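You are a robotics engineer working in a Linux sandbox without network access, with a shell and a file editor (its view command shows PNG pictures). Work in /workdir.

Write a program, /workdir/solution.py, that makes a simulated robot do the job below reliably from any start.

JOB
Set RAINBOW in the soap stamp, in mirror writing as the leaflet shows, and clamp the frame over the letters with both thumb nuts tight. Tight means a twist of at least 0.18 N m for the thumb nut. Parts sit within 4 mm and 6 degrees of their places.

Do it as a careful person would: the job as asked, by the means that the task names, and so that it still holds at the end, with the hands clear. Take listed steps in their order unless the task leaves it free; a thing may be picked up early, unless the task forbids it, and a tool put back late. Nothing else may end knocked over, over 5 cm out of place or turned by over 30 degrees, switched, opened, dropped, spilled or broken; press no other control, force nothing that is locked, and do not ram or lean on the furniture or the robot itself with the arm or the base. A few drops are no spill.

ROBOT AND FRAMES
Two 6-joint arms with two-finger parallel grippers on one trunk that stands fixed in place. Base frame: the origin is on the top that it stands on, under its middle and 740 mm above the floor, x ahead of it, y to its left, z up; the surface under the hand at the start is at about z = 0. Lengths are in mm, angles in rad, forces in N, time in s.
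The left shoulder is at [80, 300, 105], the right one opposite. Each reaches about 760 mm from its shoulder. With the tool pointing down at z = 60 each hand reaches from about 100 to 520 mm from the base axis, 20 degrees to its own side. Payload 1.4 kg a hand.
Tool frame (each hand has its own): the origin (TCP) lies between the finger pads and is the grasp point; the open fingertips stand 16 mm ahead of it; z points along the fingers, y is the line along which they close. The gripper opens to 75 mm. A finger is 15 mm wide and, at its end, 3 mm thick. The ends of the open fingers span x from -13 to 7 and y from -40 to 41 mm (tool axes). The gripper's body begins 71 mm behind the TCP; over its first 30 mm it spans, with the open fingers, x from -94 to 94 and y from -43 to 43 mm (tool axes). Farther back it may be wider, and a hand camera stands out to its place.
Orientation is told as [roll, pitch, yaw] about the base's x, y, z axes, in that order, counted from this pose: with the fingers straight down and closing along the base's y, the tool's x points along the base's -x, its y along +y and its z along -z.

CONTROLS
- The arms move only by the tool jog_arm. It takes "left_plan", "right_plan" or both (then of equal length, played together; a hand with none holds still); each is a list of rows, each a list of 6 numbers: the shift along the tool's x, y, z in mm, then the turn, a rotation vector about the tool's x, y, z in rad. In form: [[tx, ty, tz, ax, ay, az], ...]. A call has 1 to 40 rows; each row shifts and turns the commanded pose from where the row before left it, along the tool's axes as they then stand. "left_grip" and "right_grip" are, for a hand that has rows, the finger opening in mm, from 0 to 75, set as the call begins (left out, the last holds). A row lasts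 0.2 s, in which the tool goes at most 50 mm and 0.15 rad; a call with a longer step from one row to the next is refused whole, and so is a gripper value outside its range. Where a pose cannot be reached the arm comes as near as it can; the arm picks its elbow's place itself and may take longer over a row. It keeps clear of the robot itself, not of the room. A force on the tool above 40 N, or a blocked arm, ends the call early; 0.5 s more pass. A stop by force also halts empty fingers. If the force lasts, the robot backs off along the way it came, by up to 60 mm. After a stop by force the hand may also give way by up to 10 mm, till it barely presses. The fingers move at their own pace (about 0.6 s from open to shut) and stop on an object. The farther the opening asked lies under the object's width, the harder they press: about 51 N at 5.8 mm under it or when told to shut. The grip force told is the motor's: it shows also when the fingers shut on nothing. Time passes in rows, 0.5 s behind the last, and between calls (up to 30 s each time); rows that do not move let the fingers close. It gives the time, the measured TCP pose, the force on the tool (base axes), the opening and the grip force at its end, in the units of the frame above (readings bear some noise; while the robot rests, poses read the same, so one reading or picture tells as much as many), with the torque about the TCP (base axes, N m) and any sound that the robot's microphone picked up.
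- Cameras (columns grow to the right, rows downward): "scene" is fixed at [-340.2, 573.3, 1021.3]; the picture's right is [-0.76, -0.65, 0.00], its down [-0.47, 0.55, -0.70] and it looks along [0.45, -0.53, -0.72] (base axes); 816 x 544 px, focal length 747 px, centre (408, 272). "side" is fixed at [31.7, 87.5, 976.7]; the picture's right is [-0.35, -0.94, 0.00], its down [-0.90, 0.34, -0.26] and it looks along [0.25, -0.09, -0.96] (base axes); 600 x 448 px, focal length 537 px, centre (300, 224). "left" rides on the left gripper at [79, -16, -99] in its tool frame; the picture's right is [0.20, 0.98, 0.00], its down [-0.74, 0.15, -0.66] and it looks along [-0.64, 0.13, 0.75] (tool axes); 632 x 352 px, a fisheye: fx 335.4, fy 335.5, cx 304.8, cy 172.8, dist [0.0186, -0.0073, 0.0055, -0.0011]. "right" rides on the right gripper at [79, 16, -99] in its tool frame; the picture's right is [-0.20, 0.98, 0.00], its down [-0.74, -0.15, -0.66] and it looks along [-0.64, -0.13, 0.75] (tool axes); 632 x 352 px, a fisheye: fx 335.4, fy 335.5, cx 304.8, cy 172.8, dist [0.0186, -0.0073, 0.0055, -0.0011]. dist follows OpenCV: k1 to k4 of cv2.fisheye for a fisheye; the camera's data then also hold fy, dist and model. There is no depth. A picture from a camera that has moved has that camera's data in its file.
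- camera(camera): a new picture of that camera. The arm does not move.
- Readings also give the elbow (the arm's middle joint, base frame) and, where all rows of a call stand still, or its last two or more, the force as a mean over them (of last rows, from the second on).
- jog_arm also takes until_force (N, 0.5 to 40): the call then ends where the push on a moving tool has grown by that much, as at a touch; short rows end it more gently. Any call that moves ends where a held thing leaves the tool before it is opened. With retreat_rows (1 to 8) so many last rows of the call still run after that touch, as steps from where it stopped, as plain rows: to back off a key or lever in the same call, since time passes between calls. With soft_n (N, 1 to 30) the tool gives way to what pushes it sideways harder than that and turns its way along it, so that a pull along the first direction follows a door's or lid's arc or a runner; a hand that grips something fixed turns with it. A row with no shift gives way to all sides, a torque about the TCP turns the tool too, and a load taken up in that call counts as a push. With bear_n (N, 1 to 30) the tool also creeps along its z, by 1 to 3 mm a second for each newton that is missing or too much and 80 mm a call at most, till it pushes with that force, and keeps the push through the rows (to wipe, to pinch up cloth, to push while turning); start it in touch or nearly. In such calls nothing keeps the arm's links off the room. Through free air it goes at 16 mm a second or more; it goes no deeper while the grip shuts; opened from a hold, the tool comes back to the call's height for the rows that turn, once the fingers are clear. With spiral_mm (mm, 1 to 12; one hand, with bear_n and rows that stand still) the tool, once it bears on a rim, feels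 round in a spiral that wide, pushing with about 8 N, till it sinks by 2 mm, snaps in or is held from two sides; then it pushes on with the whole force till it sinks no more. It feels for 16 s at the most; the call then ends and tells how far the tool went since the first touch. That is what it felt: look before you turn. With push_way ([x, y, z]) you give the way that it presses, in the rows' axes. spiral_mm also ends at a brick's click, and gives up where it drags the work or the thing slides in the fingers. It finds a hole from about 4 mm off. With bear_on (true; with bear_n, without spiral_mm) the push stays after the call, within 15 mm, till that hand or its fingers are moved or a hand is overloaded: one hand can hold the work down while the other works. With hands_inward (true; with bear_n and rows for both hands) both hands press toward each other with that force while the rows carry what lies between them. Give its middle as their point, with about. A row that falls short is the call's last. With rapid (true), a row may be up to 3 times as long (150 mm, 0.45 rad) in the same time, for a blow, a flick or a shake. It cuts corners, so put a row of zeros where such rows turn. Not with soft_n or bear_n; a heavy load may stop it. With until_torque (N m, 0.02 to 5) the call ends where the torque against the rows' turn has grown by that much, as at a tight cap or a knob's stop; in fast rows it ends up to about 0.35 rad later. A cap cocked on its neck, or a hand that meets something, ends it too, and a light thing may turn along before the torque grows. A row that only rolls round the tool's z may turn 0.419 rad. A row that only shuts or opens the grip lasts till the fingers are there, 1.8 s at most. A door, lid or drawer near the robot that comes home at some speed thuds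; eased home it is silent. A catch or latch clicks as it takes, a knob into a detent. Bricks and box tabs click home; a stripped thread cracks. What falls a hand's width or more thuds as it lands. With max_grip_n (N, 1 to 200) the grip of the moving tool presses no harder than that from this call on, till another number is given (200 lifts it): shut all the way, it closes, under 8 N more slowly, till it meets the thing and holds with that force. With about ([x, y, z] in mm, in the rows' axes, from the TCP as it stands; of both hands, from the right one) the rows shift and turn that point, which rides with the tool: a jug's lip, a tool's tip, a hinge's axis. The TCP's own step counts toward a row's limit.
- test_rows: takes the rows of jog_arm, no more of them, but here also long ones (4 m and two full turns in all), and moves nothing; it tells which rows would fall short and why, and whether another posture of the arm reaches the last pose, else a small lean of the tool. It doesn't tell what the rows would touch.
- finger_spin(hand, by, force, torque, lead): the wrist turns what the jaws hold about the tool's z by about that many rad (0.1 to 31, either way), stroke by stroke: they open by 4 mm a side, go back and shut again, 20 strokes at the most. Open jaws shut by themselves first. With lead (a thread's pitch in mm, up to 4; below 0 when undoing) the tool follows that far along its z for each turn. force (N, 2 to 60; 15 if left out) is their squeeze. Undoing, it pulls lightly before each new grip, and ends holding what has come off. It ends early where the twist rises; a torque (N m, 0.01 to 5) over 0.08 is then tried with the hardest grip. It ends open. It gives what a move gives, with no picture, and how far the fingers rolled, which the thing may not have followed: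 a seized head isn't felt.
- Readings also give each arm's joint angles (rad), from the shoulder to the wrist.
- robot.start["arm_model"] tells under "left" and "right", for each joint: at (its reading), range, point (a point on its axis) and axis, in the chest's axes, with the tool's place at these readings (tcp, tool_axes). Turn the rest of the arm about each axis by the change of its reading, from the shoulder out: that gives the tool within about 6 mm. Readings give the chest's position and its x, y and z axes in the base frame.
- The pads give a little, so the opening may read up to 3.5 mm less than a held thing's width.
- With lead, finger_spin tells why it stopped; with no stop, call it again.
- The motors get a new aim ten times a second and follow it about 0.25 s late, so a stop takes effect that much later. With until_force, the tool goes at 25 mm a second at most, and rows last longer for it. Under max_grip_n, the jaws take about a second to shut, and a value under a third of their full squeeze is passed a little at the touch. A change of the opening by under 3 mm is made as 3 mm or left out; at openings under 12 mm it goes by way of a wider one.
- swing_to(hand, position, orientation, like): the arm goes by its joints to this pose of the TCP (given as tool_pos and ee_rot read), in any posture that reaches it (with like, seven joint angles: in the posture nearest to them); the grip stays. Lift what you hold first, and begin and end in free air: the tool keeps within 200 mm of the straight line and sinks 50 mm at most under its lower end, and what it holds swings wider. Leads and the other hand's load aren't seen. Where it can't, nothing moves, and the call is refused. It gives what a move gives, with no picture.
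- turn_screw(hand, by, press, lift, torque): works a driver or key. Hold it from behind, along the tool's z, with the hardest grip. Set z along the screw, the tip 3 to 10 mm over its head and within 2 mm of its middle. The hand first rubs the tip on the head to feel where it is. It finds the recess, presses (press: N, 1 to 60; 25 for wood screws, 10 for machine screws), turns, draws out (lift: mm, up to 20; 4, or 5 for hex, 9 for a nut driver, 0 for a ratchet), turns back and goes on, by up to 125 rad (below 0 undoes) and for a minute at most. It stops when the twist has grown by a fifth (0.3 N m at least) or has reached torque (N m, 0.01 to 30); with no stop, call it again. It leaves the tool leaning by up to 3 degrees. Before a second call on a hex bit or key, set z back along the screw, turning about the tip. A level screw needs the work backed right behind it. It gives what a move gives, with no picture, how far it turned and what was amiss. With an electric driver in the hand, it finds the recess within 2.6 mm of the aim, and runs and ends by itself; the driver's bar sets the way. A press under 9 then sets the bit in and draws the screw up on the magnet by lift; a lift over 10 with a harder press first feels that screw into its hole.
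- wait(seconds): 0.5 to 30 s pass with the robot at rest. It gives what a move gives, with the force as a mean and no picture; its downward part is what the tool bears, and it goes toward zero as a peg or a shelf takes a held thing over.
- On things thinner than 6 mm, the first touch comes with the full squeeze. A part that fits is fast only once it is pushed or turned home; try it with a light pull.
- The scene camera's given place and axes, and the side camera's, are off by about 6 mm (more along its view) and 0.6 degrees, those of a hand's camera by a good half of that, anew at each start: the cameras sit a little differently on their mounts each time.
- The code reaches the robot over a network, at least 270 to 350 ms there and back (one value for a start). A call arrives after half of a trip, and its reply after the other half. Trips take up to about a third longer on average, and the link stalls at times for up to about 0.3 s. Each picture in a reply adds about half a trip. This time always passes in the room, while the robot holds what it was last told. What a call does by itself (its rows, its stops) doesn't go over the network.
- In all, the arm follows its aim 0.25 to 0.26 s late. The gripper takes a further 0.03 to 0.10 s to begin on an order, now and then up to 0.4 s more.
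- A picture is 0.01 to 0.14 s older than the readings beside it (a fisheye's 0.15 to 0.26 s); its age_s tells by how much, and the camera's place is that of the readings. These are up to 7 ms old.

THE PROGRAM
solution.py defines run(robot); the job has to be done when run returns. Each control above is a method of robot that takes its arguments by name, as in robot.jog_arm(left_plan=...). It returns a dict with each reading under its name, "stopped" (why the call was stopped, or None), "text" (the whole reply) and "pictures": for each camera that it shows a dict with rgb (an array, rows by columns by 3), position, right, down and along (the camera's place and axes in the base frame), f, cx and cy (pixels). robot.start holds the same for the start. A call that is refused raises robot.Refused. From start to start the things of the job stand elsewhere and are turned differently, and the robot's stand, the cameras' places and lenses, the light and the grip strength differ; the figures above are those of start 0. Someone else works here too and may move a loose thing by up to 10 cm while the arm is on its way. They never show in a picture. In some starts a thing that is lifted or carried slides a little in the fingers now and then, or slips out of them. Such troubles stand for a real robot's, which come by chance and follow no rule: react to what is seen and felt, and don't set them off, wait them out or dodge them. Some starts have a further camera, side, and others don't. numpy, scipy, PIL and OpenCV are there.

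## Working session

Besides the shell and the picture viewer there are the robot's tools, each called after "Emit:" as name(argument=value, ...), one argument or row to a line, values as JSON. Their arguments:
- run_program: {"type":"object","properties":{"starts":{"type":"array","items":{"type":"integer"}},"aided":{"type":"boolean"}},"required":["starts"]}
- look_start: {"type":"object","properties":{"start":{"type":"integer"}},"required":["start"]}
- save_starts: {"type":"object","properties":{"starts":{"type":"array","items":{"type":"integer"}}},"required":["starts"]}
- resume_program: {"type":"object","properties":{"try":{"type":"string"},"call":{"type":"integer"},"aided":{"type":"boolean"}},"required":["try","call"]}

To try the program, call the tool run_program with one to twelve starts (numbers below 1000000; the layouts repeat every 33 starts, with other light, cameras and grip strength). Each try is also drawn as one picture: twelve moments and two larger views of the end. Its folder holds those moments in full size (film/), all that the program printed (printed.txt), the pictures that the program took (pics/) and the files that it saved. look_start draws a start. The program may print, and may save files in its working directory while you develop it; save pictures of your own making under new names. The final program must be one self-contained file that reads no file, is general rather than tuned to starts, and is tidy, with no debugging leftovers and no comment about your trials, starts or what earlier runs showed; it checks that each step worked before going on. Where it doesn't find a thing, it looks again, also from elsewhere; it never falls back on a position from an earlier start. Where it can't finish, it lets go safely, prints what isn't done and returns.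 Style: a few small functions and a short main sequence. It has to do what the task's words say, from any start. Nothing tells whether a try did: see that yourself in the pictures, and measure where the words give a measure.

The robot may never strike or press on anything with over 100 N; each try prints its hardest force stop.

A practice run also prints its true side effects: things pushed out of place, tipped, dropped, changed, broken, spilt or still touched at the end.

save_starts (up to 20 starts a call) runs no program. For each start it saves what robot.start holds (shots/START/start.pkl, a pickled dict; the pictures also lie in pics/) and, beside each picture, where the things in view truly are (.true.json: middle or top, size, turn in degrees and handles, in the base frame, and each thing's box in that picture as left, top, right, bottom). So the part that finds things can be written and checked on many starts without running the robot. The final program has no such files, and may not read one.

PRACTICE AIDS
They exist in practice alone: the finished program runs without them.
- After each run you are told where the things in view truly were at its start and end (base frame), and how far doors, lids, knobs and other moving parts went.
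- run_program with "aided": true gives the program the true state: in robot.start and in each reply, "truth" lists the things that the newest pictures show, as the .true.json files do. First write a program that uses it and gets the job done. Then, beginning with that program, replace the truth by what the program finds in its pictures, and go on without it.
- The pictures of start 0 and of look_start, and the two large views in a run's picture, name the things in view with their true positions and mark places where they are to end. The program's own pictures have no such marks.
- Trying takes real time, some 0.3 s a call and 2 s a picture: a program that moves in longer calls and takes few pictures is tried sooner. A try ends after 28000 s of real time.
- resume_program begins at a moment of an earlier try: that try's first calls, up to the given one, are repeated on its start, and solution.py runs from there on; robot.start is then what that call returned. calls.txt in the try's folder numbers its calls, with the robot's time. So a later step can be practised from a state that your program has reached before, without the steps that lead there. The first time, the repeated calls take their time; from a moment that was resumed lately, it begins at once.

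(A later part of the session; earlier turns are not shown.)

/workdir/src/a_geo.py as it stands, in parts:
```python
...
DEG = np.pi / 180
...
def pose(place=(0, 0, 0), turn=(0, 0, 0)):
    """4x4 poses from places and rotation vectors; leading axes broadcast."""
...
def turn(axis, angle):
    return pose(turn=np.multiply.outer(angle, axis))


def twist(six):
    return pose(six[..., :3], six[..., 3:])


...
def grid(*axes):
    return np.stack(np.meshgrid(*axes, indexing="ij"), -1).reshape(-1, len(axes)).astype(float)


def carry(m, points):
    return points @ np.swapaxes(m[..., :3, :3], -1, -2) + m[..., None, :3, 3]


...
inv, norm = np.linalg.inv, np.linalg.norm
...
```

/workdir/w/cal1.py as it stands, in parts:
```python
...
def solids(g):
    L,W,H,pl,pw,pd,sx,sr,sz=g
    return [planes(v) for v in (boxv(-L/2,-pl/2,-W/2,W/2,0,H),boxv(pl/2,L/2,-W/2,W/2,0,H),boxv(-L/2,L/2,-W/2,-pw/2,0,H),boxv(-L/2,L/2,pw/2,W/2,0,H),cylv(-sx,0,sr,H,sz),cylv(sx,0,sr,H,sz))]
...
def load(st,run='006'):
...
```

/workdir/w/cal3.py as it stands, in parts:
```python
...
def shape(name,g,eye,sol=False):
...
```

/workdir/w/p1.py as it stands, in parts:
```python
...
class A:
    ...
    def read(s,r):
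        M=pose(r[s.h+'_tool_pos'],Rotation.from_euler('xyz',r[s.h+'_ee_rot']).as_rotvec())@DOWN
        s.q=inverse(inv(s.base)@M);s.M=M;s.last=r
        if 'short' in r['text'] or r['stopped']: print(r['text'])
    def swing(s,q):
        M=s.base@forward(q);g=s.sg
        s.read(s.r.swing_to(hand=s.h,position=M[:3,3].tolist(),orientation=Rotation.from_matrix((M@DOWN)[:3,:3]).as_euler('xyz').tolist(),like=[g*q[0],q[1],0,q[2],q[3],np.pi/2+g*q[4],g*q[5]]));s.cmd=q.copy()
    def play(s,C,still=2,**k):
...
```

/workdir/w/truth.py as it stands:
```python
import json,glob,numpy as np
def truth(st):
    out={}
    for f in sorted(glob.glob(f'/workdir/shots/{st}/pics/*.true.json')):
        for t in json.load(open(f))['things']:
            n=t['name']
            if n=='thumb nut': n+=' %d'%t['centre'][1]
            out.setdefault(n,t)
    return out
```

View /workdir/w/a.png

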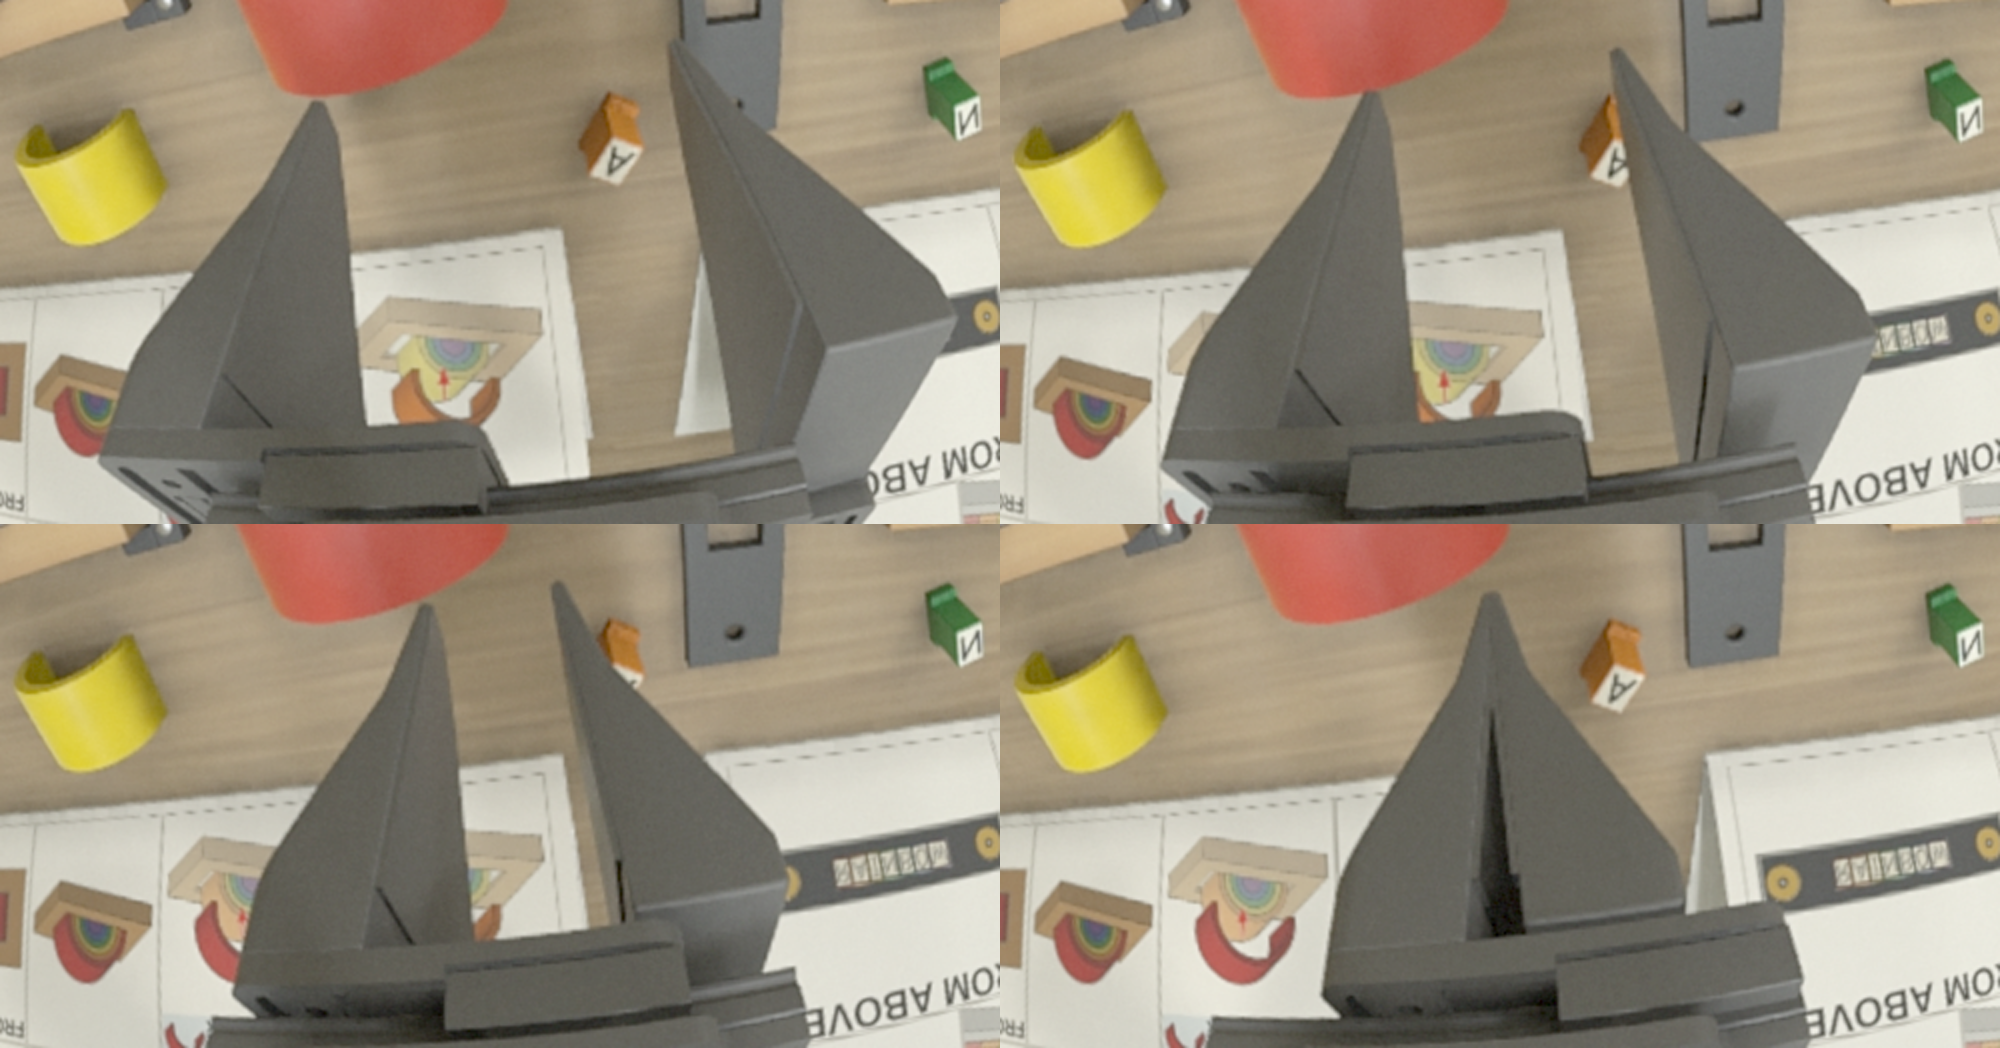

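```bash
cd /workdir/src; cat > b_shape.py <<'E'


# ---------------------------------------------------------------- shapes

def box(x, y, low, high):
    return grid((-x / 2, x / 2), (-y / 2, y / 2), (low, high))


def disc(radius, low, high, x=0, sides=16):
    angle, z = grid(np.arange(sides) * 2 * np.pi / sides, (low, high)).T
    return np.c_[x + radius * np.cos(angle), radius * np.sin(angle), z]


def unit(v):
    return v / (norm(v, axis=-1, keepdims=True) + 1e-12)


def depth(solid, points):
    """How far points lie outside a convex solid that is given by its planes."""
    return (points @ solid[:, :3].T + solid[:, 3]).max(-1)


def edge_samples(corners, step):
    """Rows of (point, tangent, normal of one face, normal of the other) along a convex solid's edges."""
    hull, rows = ConvexHull(corners), []
    for i, j in ((i, j) for i, near in enumerate(hull.neighbors) for j in near if i < j):
        left, right = hull.equations[[i, j], :3]
        a, b = corners[np.intersect1d(*hull.simplices[[i, j]])]
        count = max(1, round(norm(b - a) / step)) if left @ right < 0.999 else 0
        rows += [(a + (b - a) * (k + 0.75) / (count + 0.5), unit(b - a), left, right) for k in range(count)]
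    return np.array(rows)


def face_samples(corners, step):
    """Rows of (point, normal) spread evenly over a convex solid."""
    hull = ConvexHull(corners)
    a, b, c = np.swapaxes(corners[hull.simplices], 0, 1)
    share = np.cumsum(np.r_[0, norm(np.cross(b - a, c - a), axis=1) / 2 / step ** 2])
    n = np.arange(0.5, share[-1])
    face, part = np.divmod(np.interp(n, share, np.arange(len(share))), 1)
    k, u, v = face.astype(int), np.sqrt(part)[:, None], (n * 0.618 % 1)[:, None]
    return np.stack([a[k] + u * (b[k] - a[k] + v * (c[k] - b[k])), hull.equations[k, :3]], 1)


class Shape:
    """A rigid body of convex parts. `patches` paint the faces inside them in another colour."""

    def __init__(self, colour, parts, step, holes=(), patches=(), rests=(np.eye(4),)):
        planes = lambda corners: np.unique(ConvexHull(corners).equations.round(6), axis=0)
        self.colour, self.parts, self.step, self.corners = colour, parts, step, np.vstack(parts)
        self.solids = [planes(part) for part in parts]
        self.middle = (self.corners.min(0) + self.corners.max(0)) / 2
        self.radius = norm(self.corners - self.middle, axis=1).max()
        self.skin = self.exposed([face_samples(part, step) for part in parts])
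        self.outline = edge_samples(self.corners, step * 1.5)
        self.edges = self.exposed([edge_samples(part, min(step / 2, 4)) for part in parts])
        for hole in holes:
            rim = edge_samples(hole, 3)
            rim[:, 2:] = np.where(abs(rim[:, 2:, 2:]) > 0.9, rim[:, 2:], 0)
            self.edges = np.vstack([self.edges, rim[rim[:, 2:, 2].any(1)]])
        self.paint = np.full(len(self.skin), COLOURS.index(colour))
        for other, patch in patches:
            self.paint[depth(planes(patch), self.skin[:, 0]) < 0.1] = COLOURS.index(other)
        self.rests = np.array([pose(-Z * carry(rest, self.corners)[:, 2].min()) @ rest for rest in rests])

    def exposed(self, samples):
        """Drops the samples of each part that touch another part."""
        return np.vstack([rows[np.all([(depth(solid, rows[:, 0]) > 0.05) | (i == j)
                                       for j, solid in enumerate(self.solids)], 0)] for i, rows in enumerate(samples)])


HUES = dict(red=(0.37, 0.275), orange=(0.235, 0.335), yellow=(0.075, 0.37), green=(-0.235, 0.18), teal=(-0.21, -0.06),
            blue=(-0.08, -0.21), purple=(0.12, -0.11), brass=(0.14, 0.32), wood=(0.065, 0.145), grey=(0, 0.035))
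COLOURS = [*HUES, "white", "black", "beech"]

LETTERS = dict(R=("red", 13), A=("orange", 14), I=("yellow", 10), N=("green", 14), B=("teal", 13), O=("blue", 14),
               W=("purple", 17))
TALL, FLOOR, DECK, POCKET, STUD, STUD_TOP = 29, 17, 22, 98, 88, 40


def block_shape(colour, width):
    rests = [np.eye(4), turn(X, np.pi)] + [turn(axis, side * angle * DEG) for axis, angle in ((Y, 90), (X, 100))
                                           for side in (1, -1)]
    return Shape(colour, [box(width, 20, 6, TALL), box(width, 28, 0, 6)], 3.2, rests=rests,
                 patches=[("white", box(20, 22, TALL, TALL + 1))])


def arch_shape(colour, span):
    ring = carry(pose(Z * 8) @ turn(X, np.pi / 2), disc(span / 2, -22.5, 22.5))
    return Shape(colour, [np.maximum(ring, (-span, -span, 0))], span / 9)


def finger_shape(side):
    """A finger, with y counted from its gripping face."""
    cuts = [grid(x, np.multiply(side, y), [z]) for z, x, y in FINGER_CUTS]
    return Shape("black", [np.vstack(pair) for pair in zip(cuts, cuts[1:])], 5)


FINGER_CUTS = [(16, (-5, 5), (0, 2)), (-8, (-25, 7), (0, 7)), (-45, (-68, 9), (2, 25)), (-56, (-89, 9), (2, 27))]
WINDOW = box(99, 21.7, 0, 8)
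STAMP = Shape("white", [box(210, 44, 0, DECK)] + [disc(2.7, DECK, STUD_TOP, x, 8) for x in (-STUD, STUD)], 9,
              holes=[box(POCKET, 29.2, FLOOR, DECK)])
FRAME = Shape("black", [box(204, 40, 0, 8)], 8, holes=[WINDOW], patches=[("wood", WINDOW)])
NUT = Shape("brass", [disc(12.5, 0, 12)], 3.2, patches=[("black", disc(2.5, 0, 12))])
RACK = Shape("beech", [box(216, 44, 0, 12)], 9)
LEAFLET = Shape("white", [np.vstack([box(420, 193, 0, 1), box(420, 4, 0, 265)])], 40)
E
cat > c_view.py <<'E'


# ---------------------------------------------------------------- pictures

def colour_maps(rgb):
    """For each of COLOURS, how well each pixel fits it; the wooden top serves as the white balance."""
    def hue(image):
        r, g, b = np.moveaxis(image / (image.sum(-1, keepdims=True) + 6), -1, 0)
        return np.stack([(r - g) / 2 ** 0.5, (r + g - 2 * b) / 6 ** 0.5], -1)

    rgb = cv2.GaussianBlur(rgb, (0, 0), 0.6)
    glare = np.clip((rgb[..., 0] - 238) / 10, 0, 1) * np.clip((rgb[..., 1] - rgb[..., 2] - 25) / 10, 0, 1)
    wood = norm(hue(rgb) - (0.06, 0.14), axis=-1) < 0.035
    if wood.mean() > 0.02:
        rgb = rgb * (125, 98, 68) / np.median(rgb[wood], 0)
    tint, light = hue(rgb).astype(np.float32), rgb.sum(-1) / 291
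    far = np.array([((tint - np.float32(centre)) ** 2).sum(-1) for centre in HUES.values()])
    maps = np.exp((far.min(0) - far) / 0.002)
    maps = dict(zip(HUES, maps / maps.sum(0)))
    maps["brass"] = np.maximum(maps["brass"], glare)
    maps["white"] = cv2.morphologyEx(maps["grey"] * np.clip((light - 0.7) / 0.4, 0, 1), cv2.MORPH_CLOSE, np.ones((3, 3)))
    maps["black"] = (maps["grey"] + maps["wood"] * (light < 0.4)) * np.clip((1.1 - light) / 0.3, 0, 1)
    maps["beech"] = maps["wood"] * np.clip((light / cv2.blur(light, (81, 81)) - 1.05) / 0.2, 0, 1)
    return np.float32(list(maps.values()))


def camera_pose(picture):
    axes = np.transpose([picture["right"], picture["down"], picture["along"]])
    return pose(picture["position"], Rotation.from_matrix(axes).as_rotvec())


class View:
    """One picture. `place(x)` is the camera's pose for the estimator's state x."""

    def __init__(self, picture, place, arm=None):
        self.rgb, self.place, self.arm = np.float32(picture["rgb"]), place, arm
        self.focal = np.array([picture["f"], picture.get("fy", picture["f"])])
        self.centre, self.bend = np.array([picture["cx"], picture["cy"]]), picture.get("dist")
        self.maps = colour_maps(self.rgb)
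        self.open = np.pad(np.ones(np.subtract(self.rgb.shape[:2], 4), np.uint8), 2)

    def project(self, points):
        if self.bend is None:
            return points[..., :2] / np.maximum(points[..., 2:], 1) * self.focal + self.centre
        off = np.hypot(points[..., :1], points[..., 1:2]) + 1e-9
        angle = np.arctan2(off, points[..., 2:])
        return points[..., :2] * (angle * np.polyval([*self.bend[::-1], 1], angle ** 2) / off) * self.focal + self.centre

    def pixels(self, points):
        """Row and column indices of points in the camera's frame, held within the picture."""
        at = (self.project(points) + 0.5).astype(int)
        return at[..., 1].clip(0, self.rgb.shape[0] - 1), at[..., 0].clip(0, self.rgb.shape[1] - 1)

    def sample(self, at):
        flat = np.float32(at).reshape(len(at), -1, 2)
        return cv2.remap(self.rgb, flat, None, cv2.INTER_LINEAR).reshape(at.shape[:-1] + (3,))

    def cover(self, points, margin=3):
        """Marks the picture as hidden behind these points."""
        hull = cv2.convexHull(np.int32(self.project(points)))
        cv2.fillConvexPoly(self.open, hull, 0)
        cv2.polylines(self.open, [hull], True, 0, 2 * margin)


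def match(view, shape, poses):
    """For poses in the camera's frame: how well the shape's colours fit inside its outline and stop there (-1 to 1),
    and the share of it that is in sight."""
    eye = -np.einsum("nij,ni->nj", poses[:, :3, :3], poses[:, :3, 3])
    points, normals = np.swapaxes(shape.skin, 0, 1)
    facing = np.maximum(eye @ normals.T - (points * normals).sum(1), 0)
    at = view.pixels(carry(poses, points))
    seen = facing * view.open[at]
    inside = (seen * view.maps[(shape.paint, *at)]).sum(1) / (seen.sum(1) + 1e-6)
    points, _, left, right = np.swapaxes(shape.outline, 0, 1)
    brink = (eye @ left.T > (points * left).sum(1)) != (eye @ right.T > (points * right).sum(1))
    at = view.pixels(carry(poses, points + (left + right) * shape.step * 0.6))
    brink = brink * view.open[at]
    outside = (brink * view.maps[(COLOURS.index(shape.colour), *at)]).sum(1) / (brink.sum(1) + 1)
    return inside - outside, seen.sum(1) / (facing.sum(1) + 1e-6)


def merit(view, shape, poses):
    fits = [match(view, shape, poses[i:i + 1000]) for i in range(0, len(poses), 1000)]
    return np.concatenate([fit * np.sqrt(share) for fit, share in fits])


def climb(view, shape, poses, spread, rounds=8, count=120):
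    """The best fitting pose near the given ones, searched with the covariance `spread` in the shape's own axes."""
    for i in range(rounds + 1):
        worth = merit(view, shape, poses)
        best = poses[np.argsort(-worth)[:6]]
        steps = RANDOM.multivariate_normal(np.zeros(6), spread, count, check_valid="ignore") * 0.65 ** i
        poses = np.vstack([best, best[np.arange(count) % len(best)] @ twist(steps)])
    return best[0], worth.max()


RANDOM = np.random.default_rng(0)
E
cat > ../w/lib.py <<'E'
import pickle,sys,os,glob,time
SRC=''.join(open(f).read() for f in sorted(glob.glob('/workdir/src/[a-y]_*.py')))
open('/workdir/w/core.py','w').write(SRC)
from core import *
from truth import truth
np.set_printoptions(linewidth=200,suppress=True,precision=2)
def bgr(im,g=1.0): return np.clip(im[...,::-1].astype(float)*g,0,255).astype(np.uint8)
def sheet(ims,cols,out='/workdir/w/a.png'):
    ims=[i if i.ndim==3 else cv2.cvtColor(i,cv2.COLOR_GRAY2BGR) for i in ims];H=max(i.shape[0] for i in ims);W=max(i.shape[1] for i in ims)
    ims=[cv2.copyMakeBorder(i,0,H-i.shape[0],0,W-i.shape[1],0) for i in ims]
    while len(ims)%cols: ims.append(np.zeros_like(ims[0]))
    cv2.imwrite(out,np.vstack([np.hstack(ims[i:i+cols]) for i in range(0,len(ims),cols)]))
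def start(st): return pickle.load(open(f'/workdir/shots/{st}/start.pkl','rb'))
PAL=np.array([(0,0,255),(0,140,255),(0,230,230),(0,200,0),(200,200,0),(255,50,0),(200,0,160),(120,200,255),(30,50,70),(0,0,0),(255,255,255),(110,90,90),(150,110,170)])
def classes(v): return np.clip(np.einsum('kij,kc->ijc',v.maps,PAL),0,255).astype(np.uint8)
def dots(im,px,c,s=1,r=12):
    for p in px:
        if np.abs(p).max()<3000: cv2.circle(im,(int(((p[0]+.5)*s-.5)*16),int(((p[1]+.5)*s-.5)*16)),r,c,-1,cv2.LINE_AA,4)
E
cd ../w; cat > t.py <<'E'
from lib import *
ims=[]
for st in (2,14,28):
  S=start(st)
  for cam in ('scene','side'):
    t=time.time();v=View(S['pictures'][cam],None);print(time.time()-t)
    ims+=[cv2.resize(x,(600,400),interpolation=cv2.INTER_AREA) for x in (bgr(v.rgb),classes(v))]
L=pickle.load(open(f'../runs/006_start14/log.pkl','rb'));P=[r for r in L if r.get('pictures')]
for r in (P[3],P[20],P[33],P[45]):
    v=View(r['pictures'][r['hand']],None);ims+=[cv2.resize(x,(600,334),interpolation=cv2.INTER_AREA) for x in (bgr(v.rgb),classes(v))]
sheet(ims,4)
print([(len(s.skin),len(s.outline),len(s.edges)) for s in (STAMP,FRAME,NUT,RACK,LEAFLET,block_shape('red',13),arch_shape('red',92))])
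E
python t.py
```

```text
0.3870503902435303
0.13887715339660645
0.3120582103729248
0.12885093688964844
0.2565171718597412
0.1521892547607422
[(374, 142, 528), (316, 84, 412), (185, 64, 224), (312, 80, 272), (232, 74, 1012), (267, 62, 188), (182, 65, 235)]
```

View /workdir/w/a.png

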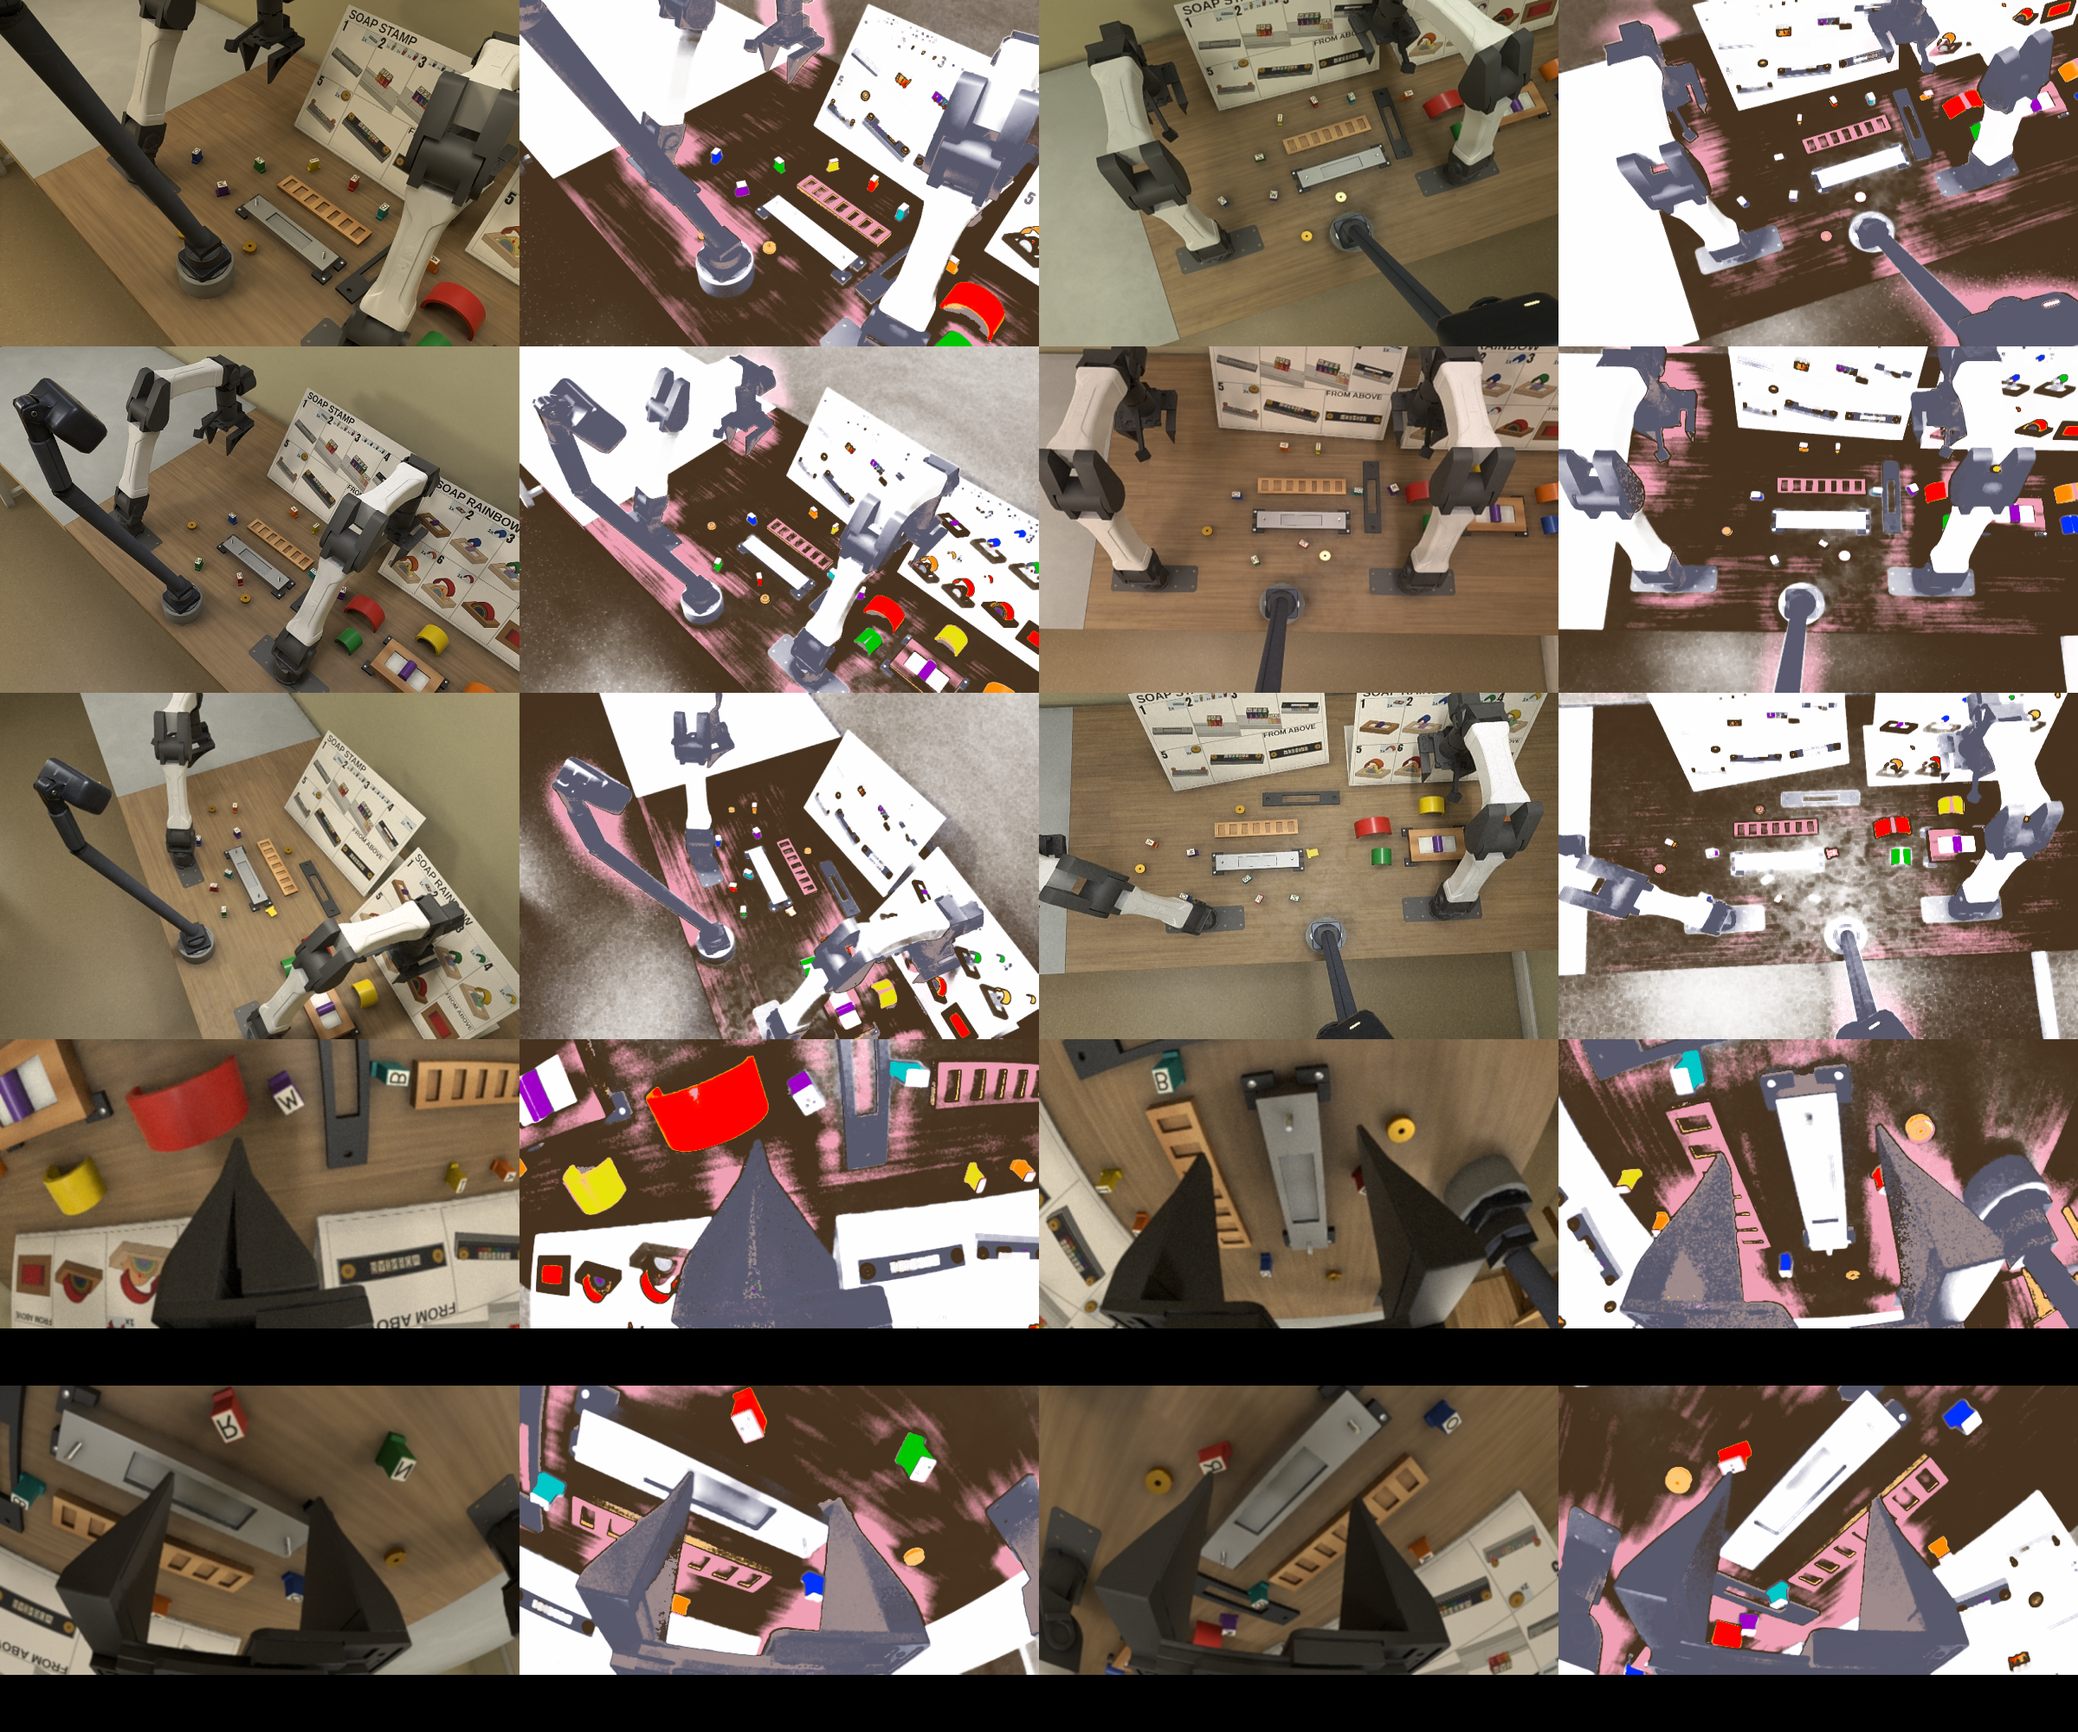

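```bash
cd /workdir/src; python - <<'E'
s=open('c_view.py').read()
a=s.index("    rgb = cv2.GaussianBlur(rgb, (0, 0), 0.6)");b=s.index("def camera_pose")
s=s[:a]+'''    def ramp(value, start, end):
        return np.clip((value - start) / (end - start), 0, 1)

    rgb = cv2.GaussianBlur(rgb, (0, 0), 0.6)
    glare = ramp(rgb[..., 0], 238, 248) * ramp(rgb[..., 1] - rgb[..., 2], 20, 35)
    wood = np.float32((norm(hue(rgb) - HUES["wood"], axis=-1) < 0.055) & (rgb.sum(-1) > 110))[..., None]
    mean = ((rgb * wood).sum((0, 1)) + 1000 * WOOD) / (wood.sum() + 1000)
    top = (cv2.blur(rgb * wood, (91, 91)) + 0.05 * mean) / (cv2.blur(wood, (91, 91))[..., None] + 0.05)
    tint, light = hue(rgb * WOOD / mean), rgb.sum(-1) / top.sum(-1)
    centres = dict(HUES, wood=hue(top * WOOD / mean))
    far = np.array([((tint - np.float32(centre)) ** 2).sum(-1) for centre in centres.values()])
    maps = np.exp((far.min(0) - far) / 0.0015)
    maps = dict(zip(HUES, maps / maps.sum(0)))
    for name in ("brass", "yellow"):
        maps[name] = np.maximum(maps[name], glare)
    maps["white"] = cv2.morphologyEx(maps["grey"] * ramp(light, 0.7, 1.1), cv2.MORPH_CLOSE, np.ones((3, 3)))
    maps["black"] = (maps["grey"] + maps["wood"] * ramp(light, 0.5, 0.35)) * ramp(light, 1.15, 0.85)
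    maps["beech"] = maps["wood"] * ramp(light, 1.05, 1.2)
    return np.float32(list(maps.values()))


'''+s[b:]
open('c_view.py','w').write(s)
s=open('b_shape.py').read()
s=s.replace("wood=(0.065, 0.145), grey=(0, 0.035))","wood=(0.06, 0.135), grey=(0, 0.035))\nWOOD = np.float32([125, 98, 68])")
s=s.replace("box(width, 28, 0, 6)], 3.2,","box(width, 28, 0, 6)], 3.6,").replace("for x in (-STUD, STUD)], 9,","for x in (-STUD, STUD)], 11,").replace("[box(204, 40, 0, 8)], 8,","[box(204, 40, 0, 8)], 9,").replace("[disc(12.5, 0, 12)], 3.2,","[disc(12.5, 0, 12)], 3.6,").replace("[box(216, 44, 0, 12)], 9)","[box(216, 44, 0, 12)], 11)")
open('b_shape.py','w').write(s)
E
cat >> c_view.py <<'E'


def blocked(solid, points, eye, margin):
    """Whether a convex solid, grown by the margin, stands between the eye and each point."""
    near, far = points @ solid[:, :3].T + solid[:, 3] - margin, solid[:, :3] @ eye + solid[:, 3] - margin
    cross = near / np.where(near == far, 1e-9, near - far)
    return np.where(near > 0, np.where(far > 0, 2, cross), 0).max(1) < np.where(far > 0, cross, 1).min(1)


def search(view, camera, shape, spots, count=6):
    """The best fitting resting poses of a shape over the given spots of the top, with their worth."""
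    to_camera, small = inv(camera), shape.radius < 60
    shows = cv2.dilate(view.maps[COLOURS.index(shape.colour)], np.ones((5, 5)) if small else np.ones((15, 15)))
    at = view.pixels(carry(to_camera, spots + Z * shape.middle[2]))
    spots = spots[shows[at] * view.open[at] > 0.5]
    found = []
    if len(spots):
        n = int(np.clip(len(spots) * 12, 1500, 12000) if small else 30000)
        poses = pose(spots[RANDOM.integers(len(spots), size=n)], np.outer(RANDOM.uniform(0, 2 * np.pi, n), Z))
        rests = shape.rests[RANDOM.integers(-2, len(shape.rests), n).clip(0)]
        poses = poses @ pose(-carry(rests, shape.middle[None])[:, 0] * (1, 1, 0)) @ rests
        poses = poses[np.argsort(-merit(view, shape, to_camera @ poses))]
        while len(poses) and len(found) < count:
            middles = carry(poses, shape.middle[None])[:, 0]
            close = norm(middles - middles[0], axis=1) < max(25, shape.radius / 3)
            found.append(climb(view, shape, poses[close][:6], lambda seeds, six: slide(seeds, six, shape), to_camera))
            poses = poses[~close]
    return sorted(found, key=lambda item: -item[1])


def slide(poses, six, shape):
    """Shifts and turns poses on the top, by amounts that suit the shape's size."""
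    middles = carry(poses, shape.middle[None])[:, 0]
    return pose(middles + six[:, :3] * (1, 1, 0) * shape.step, six[:, 3:] * Z * 1.5 * shape.step / shape.radius) @ pose(-middles) @ poses
E
python - <<'E'
s=open('/workdir/src/c_view.py').read()
a=s.index("def climb");b=s.index("RANDOM = ")
s=s[:a]+'''def climb(view, shape, poses, vary, to_camera=np.eye(4), rounds=8, count=90):
    """The best fitting pose near the given ones, and its worth; vary(poses, random numbers) makes new ones."""
    for i in range(rounds + 1):
        worth = merit(view, shape, to_camera @ poses)
        best = poses[np.argsort(-worth)[:6]]
        poses = np.vstack([best, vary(best[np.arange(count) % len(best)], RANDOM.normal(0, 0.72 ** i, (count, 6)))])
    return best[0], worth.max()


'''+s[b:]
open('/workdir/src/c_view.py','w').write(s)
E
cd ../w; cat > acq.py <<'E'
from lib import *
SH={c+' letter':block_shape(c,w) for c,w in LETTERS.values()}
SH.update({'thumb nut':NUT,'clamp frame':FRAME,'soap stamp':STAMP,'letter rack':RACK,'red soap':arch_shape('red',92),'green soap':arch_shape('green',50),'leaflet':LEAFLET})
def one(st):
  S=start(st);tr=truth(st);out=[]
  if 'soap stamp body' not in tr: tr['soap stamp body']=dict(centre=np.array(tr['letter rack']['centre'])-[98,0,0],yaw=-90)
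  for cam in ('scene','side'):
    p=S['pictures'][cam];v=View(p,None);C=camera_pose(p);o=[];t0=time.time()
    spots=grid(np.arange(-40,520,4),np.arange(-560,560,4),[0]);
    for n,sh in list(SH.items())[::-1]:
        if n=='leaflet':
            f=search(v,C,sh,grid(np.arange(300,700,10),np.arange(-800,700,10),[0]))
            k=[]
            for M,w in f:
                if all(norm(M[:3,3]-x[:3,3])>350 for x in k) and w>.3: k.append(M);spots=spots[~blocked(sh.solids[0],carry(inv(M),spots+Z*15),(inv(M)@C)[:3,3],0)]
        else: f=search(v,C,sh,spots)
        T=[t for m,t in tr.items() if n in m]
        r=[]
        for M,w in f:
            c=carry(M,sh.middle[None])[0];d=[norm(c[:2]-t['centre'][:2]) for t in T] or [999];t=T[np.argmin(d)] if T else dict(yaw=0)
            r.append((w,min(d),(np.degrees(np.arctan2(M[1,0],M[0,0]))-t['yaw']+90)%180-90,M[2,2],c))
        out.append((st,cam,n,r))
    print(st,cam,round(time.time()-t0,1),flush=True,file=sys.stderr) if st<1 else 0
  return out
if __name__=='__main__':
    from multiprocessing import Pool
    R=sum(Pool(2).map(one,range(int(sys.argv[1]))),[]);pickle.dump(R,open('acq.pkl','wb'))
    for n in SH:
      for cam in ('scene','side'):
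        lim=60 if n=='leaflet' else 30
        g=np.array([max([x[0] for x in r if x[1]<lim]+[0]) for st,c,m,r in R if c==cam and m==n]);b=np.array([max([x[0] for x in r if x[1]>lim*2.5]+[0]) for st,c,m,r in R if c==cam and m==n])
        print(f'{n:14s}{cam:6s} true',np.percentile(g,[0,10,50,90]),'false',np.percentile(b,[50,90,100]),'wrong',np.where(b>=g)[0])
E
export OMP_NUM_THREADS=1 OPENBLAS_NUM_THREADS=1; time python acq.py 12
```

```text
0 scene 5.5
0 side 3.5
multiprocessing.pool.RemoteTraceback: 
"""
Traceback (most recent call last):
  File "/workdir/w/acq.py", line 6, in one
    if 'soap stamp body' not in tr: tr['soap stamp body']=dict(centre=np.array(tr['letter rack']['centre'])-[98,0,0],yaw=-90)
                                                                               ~~^^^^^^^^^^^^^^^
KeyError: 'letter rack'
"""

The above exception was the direct cause of the following exception:

Traceback (most recent call last):
  File "/workdir/w/acq.py", line 27, in <module>
    R=sum(Pool(2).map(one,range(int(sys.argv[1]))),[]);pickle.dump(R,open('acq.pkl','wb'))
          ~~~~~~~~~~~^^^^^^^^^^^^^^^^^^^^^^^^^^^^^
KeyError: 'letter rack'

real	0m43.089s
user	1m18.524s
sys	0m0.734s
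```

```bash
cd /workdir/w; python - <<'E'
s=open('truth.py').read()
s=s.replace("    return out","""    if 'soap stamp body' not in out and 'letter rack' in out: out['soap stamp body']=dict(name='soap stamp body',centre=list(np.array(out['letter rack']['centre'])-[98,0,-14]),yaw=-90,size=[210,44,40])
    return out""")
open('truth.py','w').write(s)
from truth import truth
for st in range(40):
    t=truth(st)
    if 'letter rack' not in t or 'clamp frame' not in t: print(st,{k:v['centre'] for k,v in t.items() if 'block' not in k})
E
sed -i "/if 'soap stamp body' not in tr/d" acq.py; export OMP_NUM_THREADS=1 OPENBLAS_NUM_THREADS=1; time python acq.py 40
```

```text
1 {'clamp frame': [194.0, -91.0, 4.0], 'thumb nut 158': [415.0, 158.0, 6.0], 'thumb nut 168': [128.0, 168.0, 6.0], 'red soap arch': [298.0, -242.0, 27.0], 'yellow soap arch': [355.0, -400.0, 20.0], 'rainbow leaflet': [529.0, -400.0, 133.0], 'green soap arch': [213.0, -258.0, 17.0], 'rainbow mould': [240.0, -400.0, 20.0], 'stamp leaflet': [569.0, 111.0, 133.0]}
5 {'clamp frame': [211.0, -92.0, 4.0], 'thumb nut 200': [301.0, 200.0, 6.0], 'thumb nut 292': [179.0, 292.0, 6.0], 'red soap arch': [298.0, -242.0, 27.0], 'yellow soap arch': [355.0, -400.0, 20.0], 'rainbow leaflet': [529.0, -400.0, 133.0], 'green soap arch': [213.0, -258.0, 17.0], 'rainbow mould': [240.0, -400.0, 20.0], 'stamp leaflet': [575.0, 83.0, 133.0]}
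9 {'clamp frame': [258.0, -217.0, 4.0], 'thumb nut 80': [65.0, 80.0, 6.0], 'thumb nut 121': [207.0, 121.0, 6.0], 'red soap arch': [298.0, -342.0, 27.0], 'green soap arch': [213.0, -358.0, 17.0], 'yellow soap arch': [355.0, -500.0, 20.0], 'rainbow leaflet': [529.0, -500.0, 133.0], 'stamp leaflet': [523.0, 33.0, 133.0], 'rainbow mould': [240.0, -500.0, 20.0]}
11 {'clamp frame': [250.0, -105.0, 4.0], 'thumb nut 252': [321.0, 252.0, 6.0], 'thumb nut 35': [81.0, 35.0, 6.0], 'red soap arch': [248.0, -242.0, 27.0], 'stamp leaflet': [497.0, 111.0, 133.0], 'rainbow leaflet': [486.0, -398.0, 133.0], 'yellow soap arch': [305.0, -400.0, 20.0], 'green soap arch': [163.0, -258.0, 17.0], 'rainbow mould': [190.0, -400.0, 20.0]}
16 {'clamp frame': [165.0, -135.0, 4.0], 'thumb nut 254': [325.0, 254.0, 6.0], 'thumb nut 178': [64.0, 178.0, 6.0], 'red soap arch': [298.0, -242.0, 27.0], 'yellow soap arch': [355.0, -400.0, 20.0], 'rainbow leaflet': [529.0, -400.0, 133.0], 'stamp leaflet': [532.0, 130.0, 133.0], 'green soap arch': [213.0, -258.0, 17.0], 'rainbow mould': [240.0, -400.0, 20.0]}
17 {'clamp frame': [210.0, -199.0, 4.0], 'thumb nut 10': [371.0, 10.0, 6.0], 'thumb nut 28': [141.0, 28.0, 6.0], 'red soap arch': [298.0, -292.0, 27.0], 'yellow soap arch': [355.0, -450.0, 20.0], 'rainbow leaflet': [529.0, -450.0, 133.0], 'green soap arch': [213.0, -308.0, 17.0], 'rainbow mould': [240.0, -450.0, 20.0], 'stamp leaflet': [576.0, 46.0, 133.0]}
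19 {'clamp frame': [205.0, -141.0, 4.0], 'thumb nut 121': [152.0, 121.0, 6.0], 'thumb nut 128': [71.0, 128.0, 6.0], 'red soap arch': [298.0, -242.0, 27.0], 'yellow soap arch': [355.0, -400.0, 20.0], 'rainbow leaflet': [532.0, -400.0, 133.0], 'green soap arch': [213.0, -258.0, 17.0], 'rainbow mould': [240.0, -400.0, 20.0], 'stamp leaflet': [553.0, 76.0, 133.0]}
24 {'clamp frame': [238.0, -153.0, 4.0], 'thumb nut 161': [221.0, 161.0, 6.0], 'thumb nut 147': [85.0, 147.0, 6.0], 'red soap arch': [298.0, -292.0, 27.0], 'yellow soap arch': [355.0, -450.0, 20.0], 'rainbow leaflet': [529.0, -450.0, 133.0], 'green soap arch': [213.0, -308.0, 17.0], 'rainbow mould': [240.0, -450.0, 20.0], 'stamp leaflet': [525.0, 15.0, 133.0]}
26 {'clamp frame': [247.0, -153.0, 4.0], 'thumb nut 51': [368.0, 51.0, 6.0], 'thumb nut 148': [398.0, 148.0, 6.0], 'red soap arch': [298.0, -292.0, 27.0], 'yellow soap arch': [355.0, -450.0, 20.0], 'rainbow leaflet': [529.0, -450.0, 133.0], 'green soap arch': [213.0, -308.0, 17.0], 'rainbow mould': [240.0, -450.0, 20.0], 'stamp leaflet': [562.0, 75.0, 133.0]}
27 {'clamp frame': [326.0, -84.0, 4.0], 'thumb nut 283': [330.0, 283.0, 6.0], 'thumb nut 262': [134.0, 262.0, 6.0], 'red soap arch': [298.0, -242.0, 27.0], 'yellow soap arch': [355.0, -400.0, 20.0], 'rainbow leaflet': [529.0, -400.0, 133.0], 'green soap arch': [213.0, -258.0, 17.0], 'stamp leaflet': [543.0, 116.0, 133.0], 'rainbow mould': [240.0, -400.0, 20.0]}
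28 {'clamp frame': [400.0, 39.0, 4.0], 'thumb nut 460': [212.0, 460.0, 6.0], 'thumb nut 201': [374.0, 201.0, 6.0], 'yellow soap arch': [355.0, -300.0, 20.0], 'rainbow leaflet': [529.0, -300.0, 133.0], 'rainbow mould': [240.0, -300.0, 20.0], 'red soap arch': [298.0, -142.0, 27.0], 'orange soap arch': [300.0, -455.0, 24.0], 'green soap arch': [213.0, -158.0, 17.0]}
34 {'clamp frame': [194.0, -91.0, 4.0], 'thumb nut 158': [415.0, 158.0, 6.0], 'thumb nut 168': [128.0, 168.0, 6.0], 'red soap arch': [298.0, -242.0, 27.0], 'yellow soap arch': [355.0, -400.0, 20.0], 'rainbow leaflet': [529.0, -400.0, 133.0], 'green soap arch': [213.0, -258.0, 17.0], 'rainbow mould': [240.0, -400.0, 20.0], 'stamp leaflet': [569.0, 111.0, 133.0]}
38 {'clamp frame': [211.0, -92.0, 4.0], 'thumb nut 200': [301.0, 200.0, 6.0], 'thumb nut 292': [179.0, 292.0, 6.0], 'red soap arch': [298.0, -242.0, 27.0], 'yellow soap arch': [355.0, -400.0, 20.0], 'rainbow leaflet': [529.0, -400.0, 133.0], 'green soap arch': [213.0, -258.0, 17.0], 'rainbow mould': [240.0, -400.0, 20.0], 'stamp leaflet': [575.0, 83.0, 133.0]}
red letter    scene  true [0.   0.54 0.76 0.84] false [0.73 0.78 0.82] wrong [ 1  5  6  7  8 15 19 21 23 24 25 28 29 34 38]
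red letter    side   true [0.   0.   0.51 0.63] false [0.72 0.79 0.87] wrong [ 0  1  2  3  4  5  6  7 10 11 13 14 15 16 17 18 19 20 21 22 23 24 25 26 27 28 29 31 32 34 35 36 38 39]
orange letter scene  true [0.   0.56 0.7  0.81] false [0.42 0.66 0.7 ] wrong [23 24 27 29]
orange letter side   true [0.   0.   0.48 0.57] false [0.45 0.66 0.77] wrong [ 1  2  3  4  5  6  7 11 13 17 18 20 22 23 24 25 29 34 38 39]
yellow letter scene  true [0.   0.29 0.51 0.63] false [0.54 0.67 0.75] wrong [ 3  4  5  7  8  9 10 12 14 15 16 17 19 22 23 24 26 27 28 29 30 33 36 37 39]
yellow letter side   true [0.   0.   0.   0.41] false [0.55 0.68 0.83] wrong [ 0  1  2  3  4  6  7  8  9 10 11 12 13 14 16 17 18 19 20 22 23 24 26 27 28 29 32 33 34 35 36 37 39]
green letter  scene  true [0.   0.68 0.76 0.85] false [0.75 0.88 0.95] wrong [ 3  4  7  8 11 16 17 19 20 22 23 24 28 29 35 37 39]
green letter  side   true [0.   0.   0.56 0.67] false [0.76 0.84 0.88] wrong [ 0  1  2  3  4  5  6  7  8  9 10 11 12 13 14 15 16 17 18 19 21 23 24 25 27 28 29 30 33 34 36 37 38 39]
teal letter   scene  true [0.37 0.65 0.77 0.86] false [0. 0. 0.] wrong []
teal letter   side   true [0.   0.   0.61 0.7 ] false [0. 0. 0.] wrong [ 1  3 10 13 17 23 28 31 34]
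blue letter   scene  true [0.   0.63 0.78 0.84] false [0.   0.   0.71] wrong [24 35]
blue letter   side   true [0.   0.51 0.59 0.72] false [0.   0.43 0.73] wrong [ 1  5 11 13]
purple letter scene  true [0.   0.61 0.82 0.88] false [0.35 0.86 0.9 ] wrong [ 7 14 15 24 25 26 28 29]
purple letter side   true [0.   0.54 0.66 0.73] false [0.54 0.82 0.9 ] wrong [ 1  2  5  7  9 12 14 15 18 21 23 24 25 26 28 29 31 32 34 35]
thumb nut     scene  true [0.   0.76 0.82 0.86] false [0.39 0.55 0.79] wrong [24 28]
thumb nut     side   true [0.14 0.48 0.73 0.82] false [0.32 0.43 0.67] wrong [ 3  7 11]
clamp frame   scene  true [0.   0.   0.89 0.95] false [0.5  0.6  0.61] wrong [ 2  7 10 14 19 24 26]
clamp frame   side   true [0.56 0.76 0.88 0.91] false [0.49 0.55 0.62] wrong []
soap stamp    scene  true [0.   0.   0.77 0.86] false [0.75 0.86 0.91] wrong [ 1  5  9 11 16 17 18 19 20 21 22 24 26 27 28 34 35 38]
soap stamp    side   true [0.   0.   0.87 0.96] false [0.74 0.96 0.98] wrong [ 1  5  9 11 16 17 19 21 24 26 27 28 30 34 38]
letter rack   scene  true [0.   0.   0.66 0.77] false [0.58 0.72 0.81] wrong [ 1  3  5  6  9 11 13 16 17 19 21 24 26 27 28 34 37 38]
letter rack   side   true [0.   0.   0.76 0.84] false [0.6  0.82 0.86] wrong [ 1  5  9 11 16 17 19 24 26 27 28 30 34 35 38]
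red soap      scene  true [0.   0.35 0.76 0.83] false [0.   0.21 0.45] wrong [ 5 28 34 38]
red soap      side   true [0.   0.   0.71 0.8 ] false [0.   0.07 0.1 ] wrong [ 0  8 12 13 14 21 33 37 39]
green soap    scene  true [0.   0.   0.73 0.82] false [0.18 0.25 0.29] wrong [ 0  4  5 32 34 38]
green soap    side   true [0.   0.   0.54 0.78] false [0.   0.1  0.17] wrong [ 0 13 20 21 22 23 31 32 35]
leaflet       scene  true [0.   0.   0.59 0.85] false [0.7  0.8  0.86] wrong [ 0  2  3  7  8  9 10 13 14 15 16 18 19 20 21 22 23 25 26 27 28 31 32 35 36 37 38]
leaflet       side   true [0.   0.   0.78 0.89] false [0.65 0.91 0.93] wrong [ 3  7  8 10 14 15 18 21 23 25 28 30 31 32 36]0 scene 5.9
0 side 4.8

real	3m44.577s
user	7m9.253s
sys	0m2.214s
```

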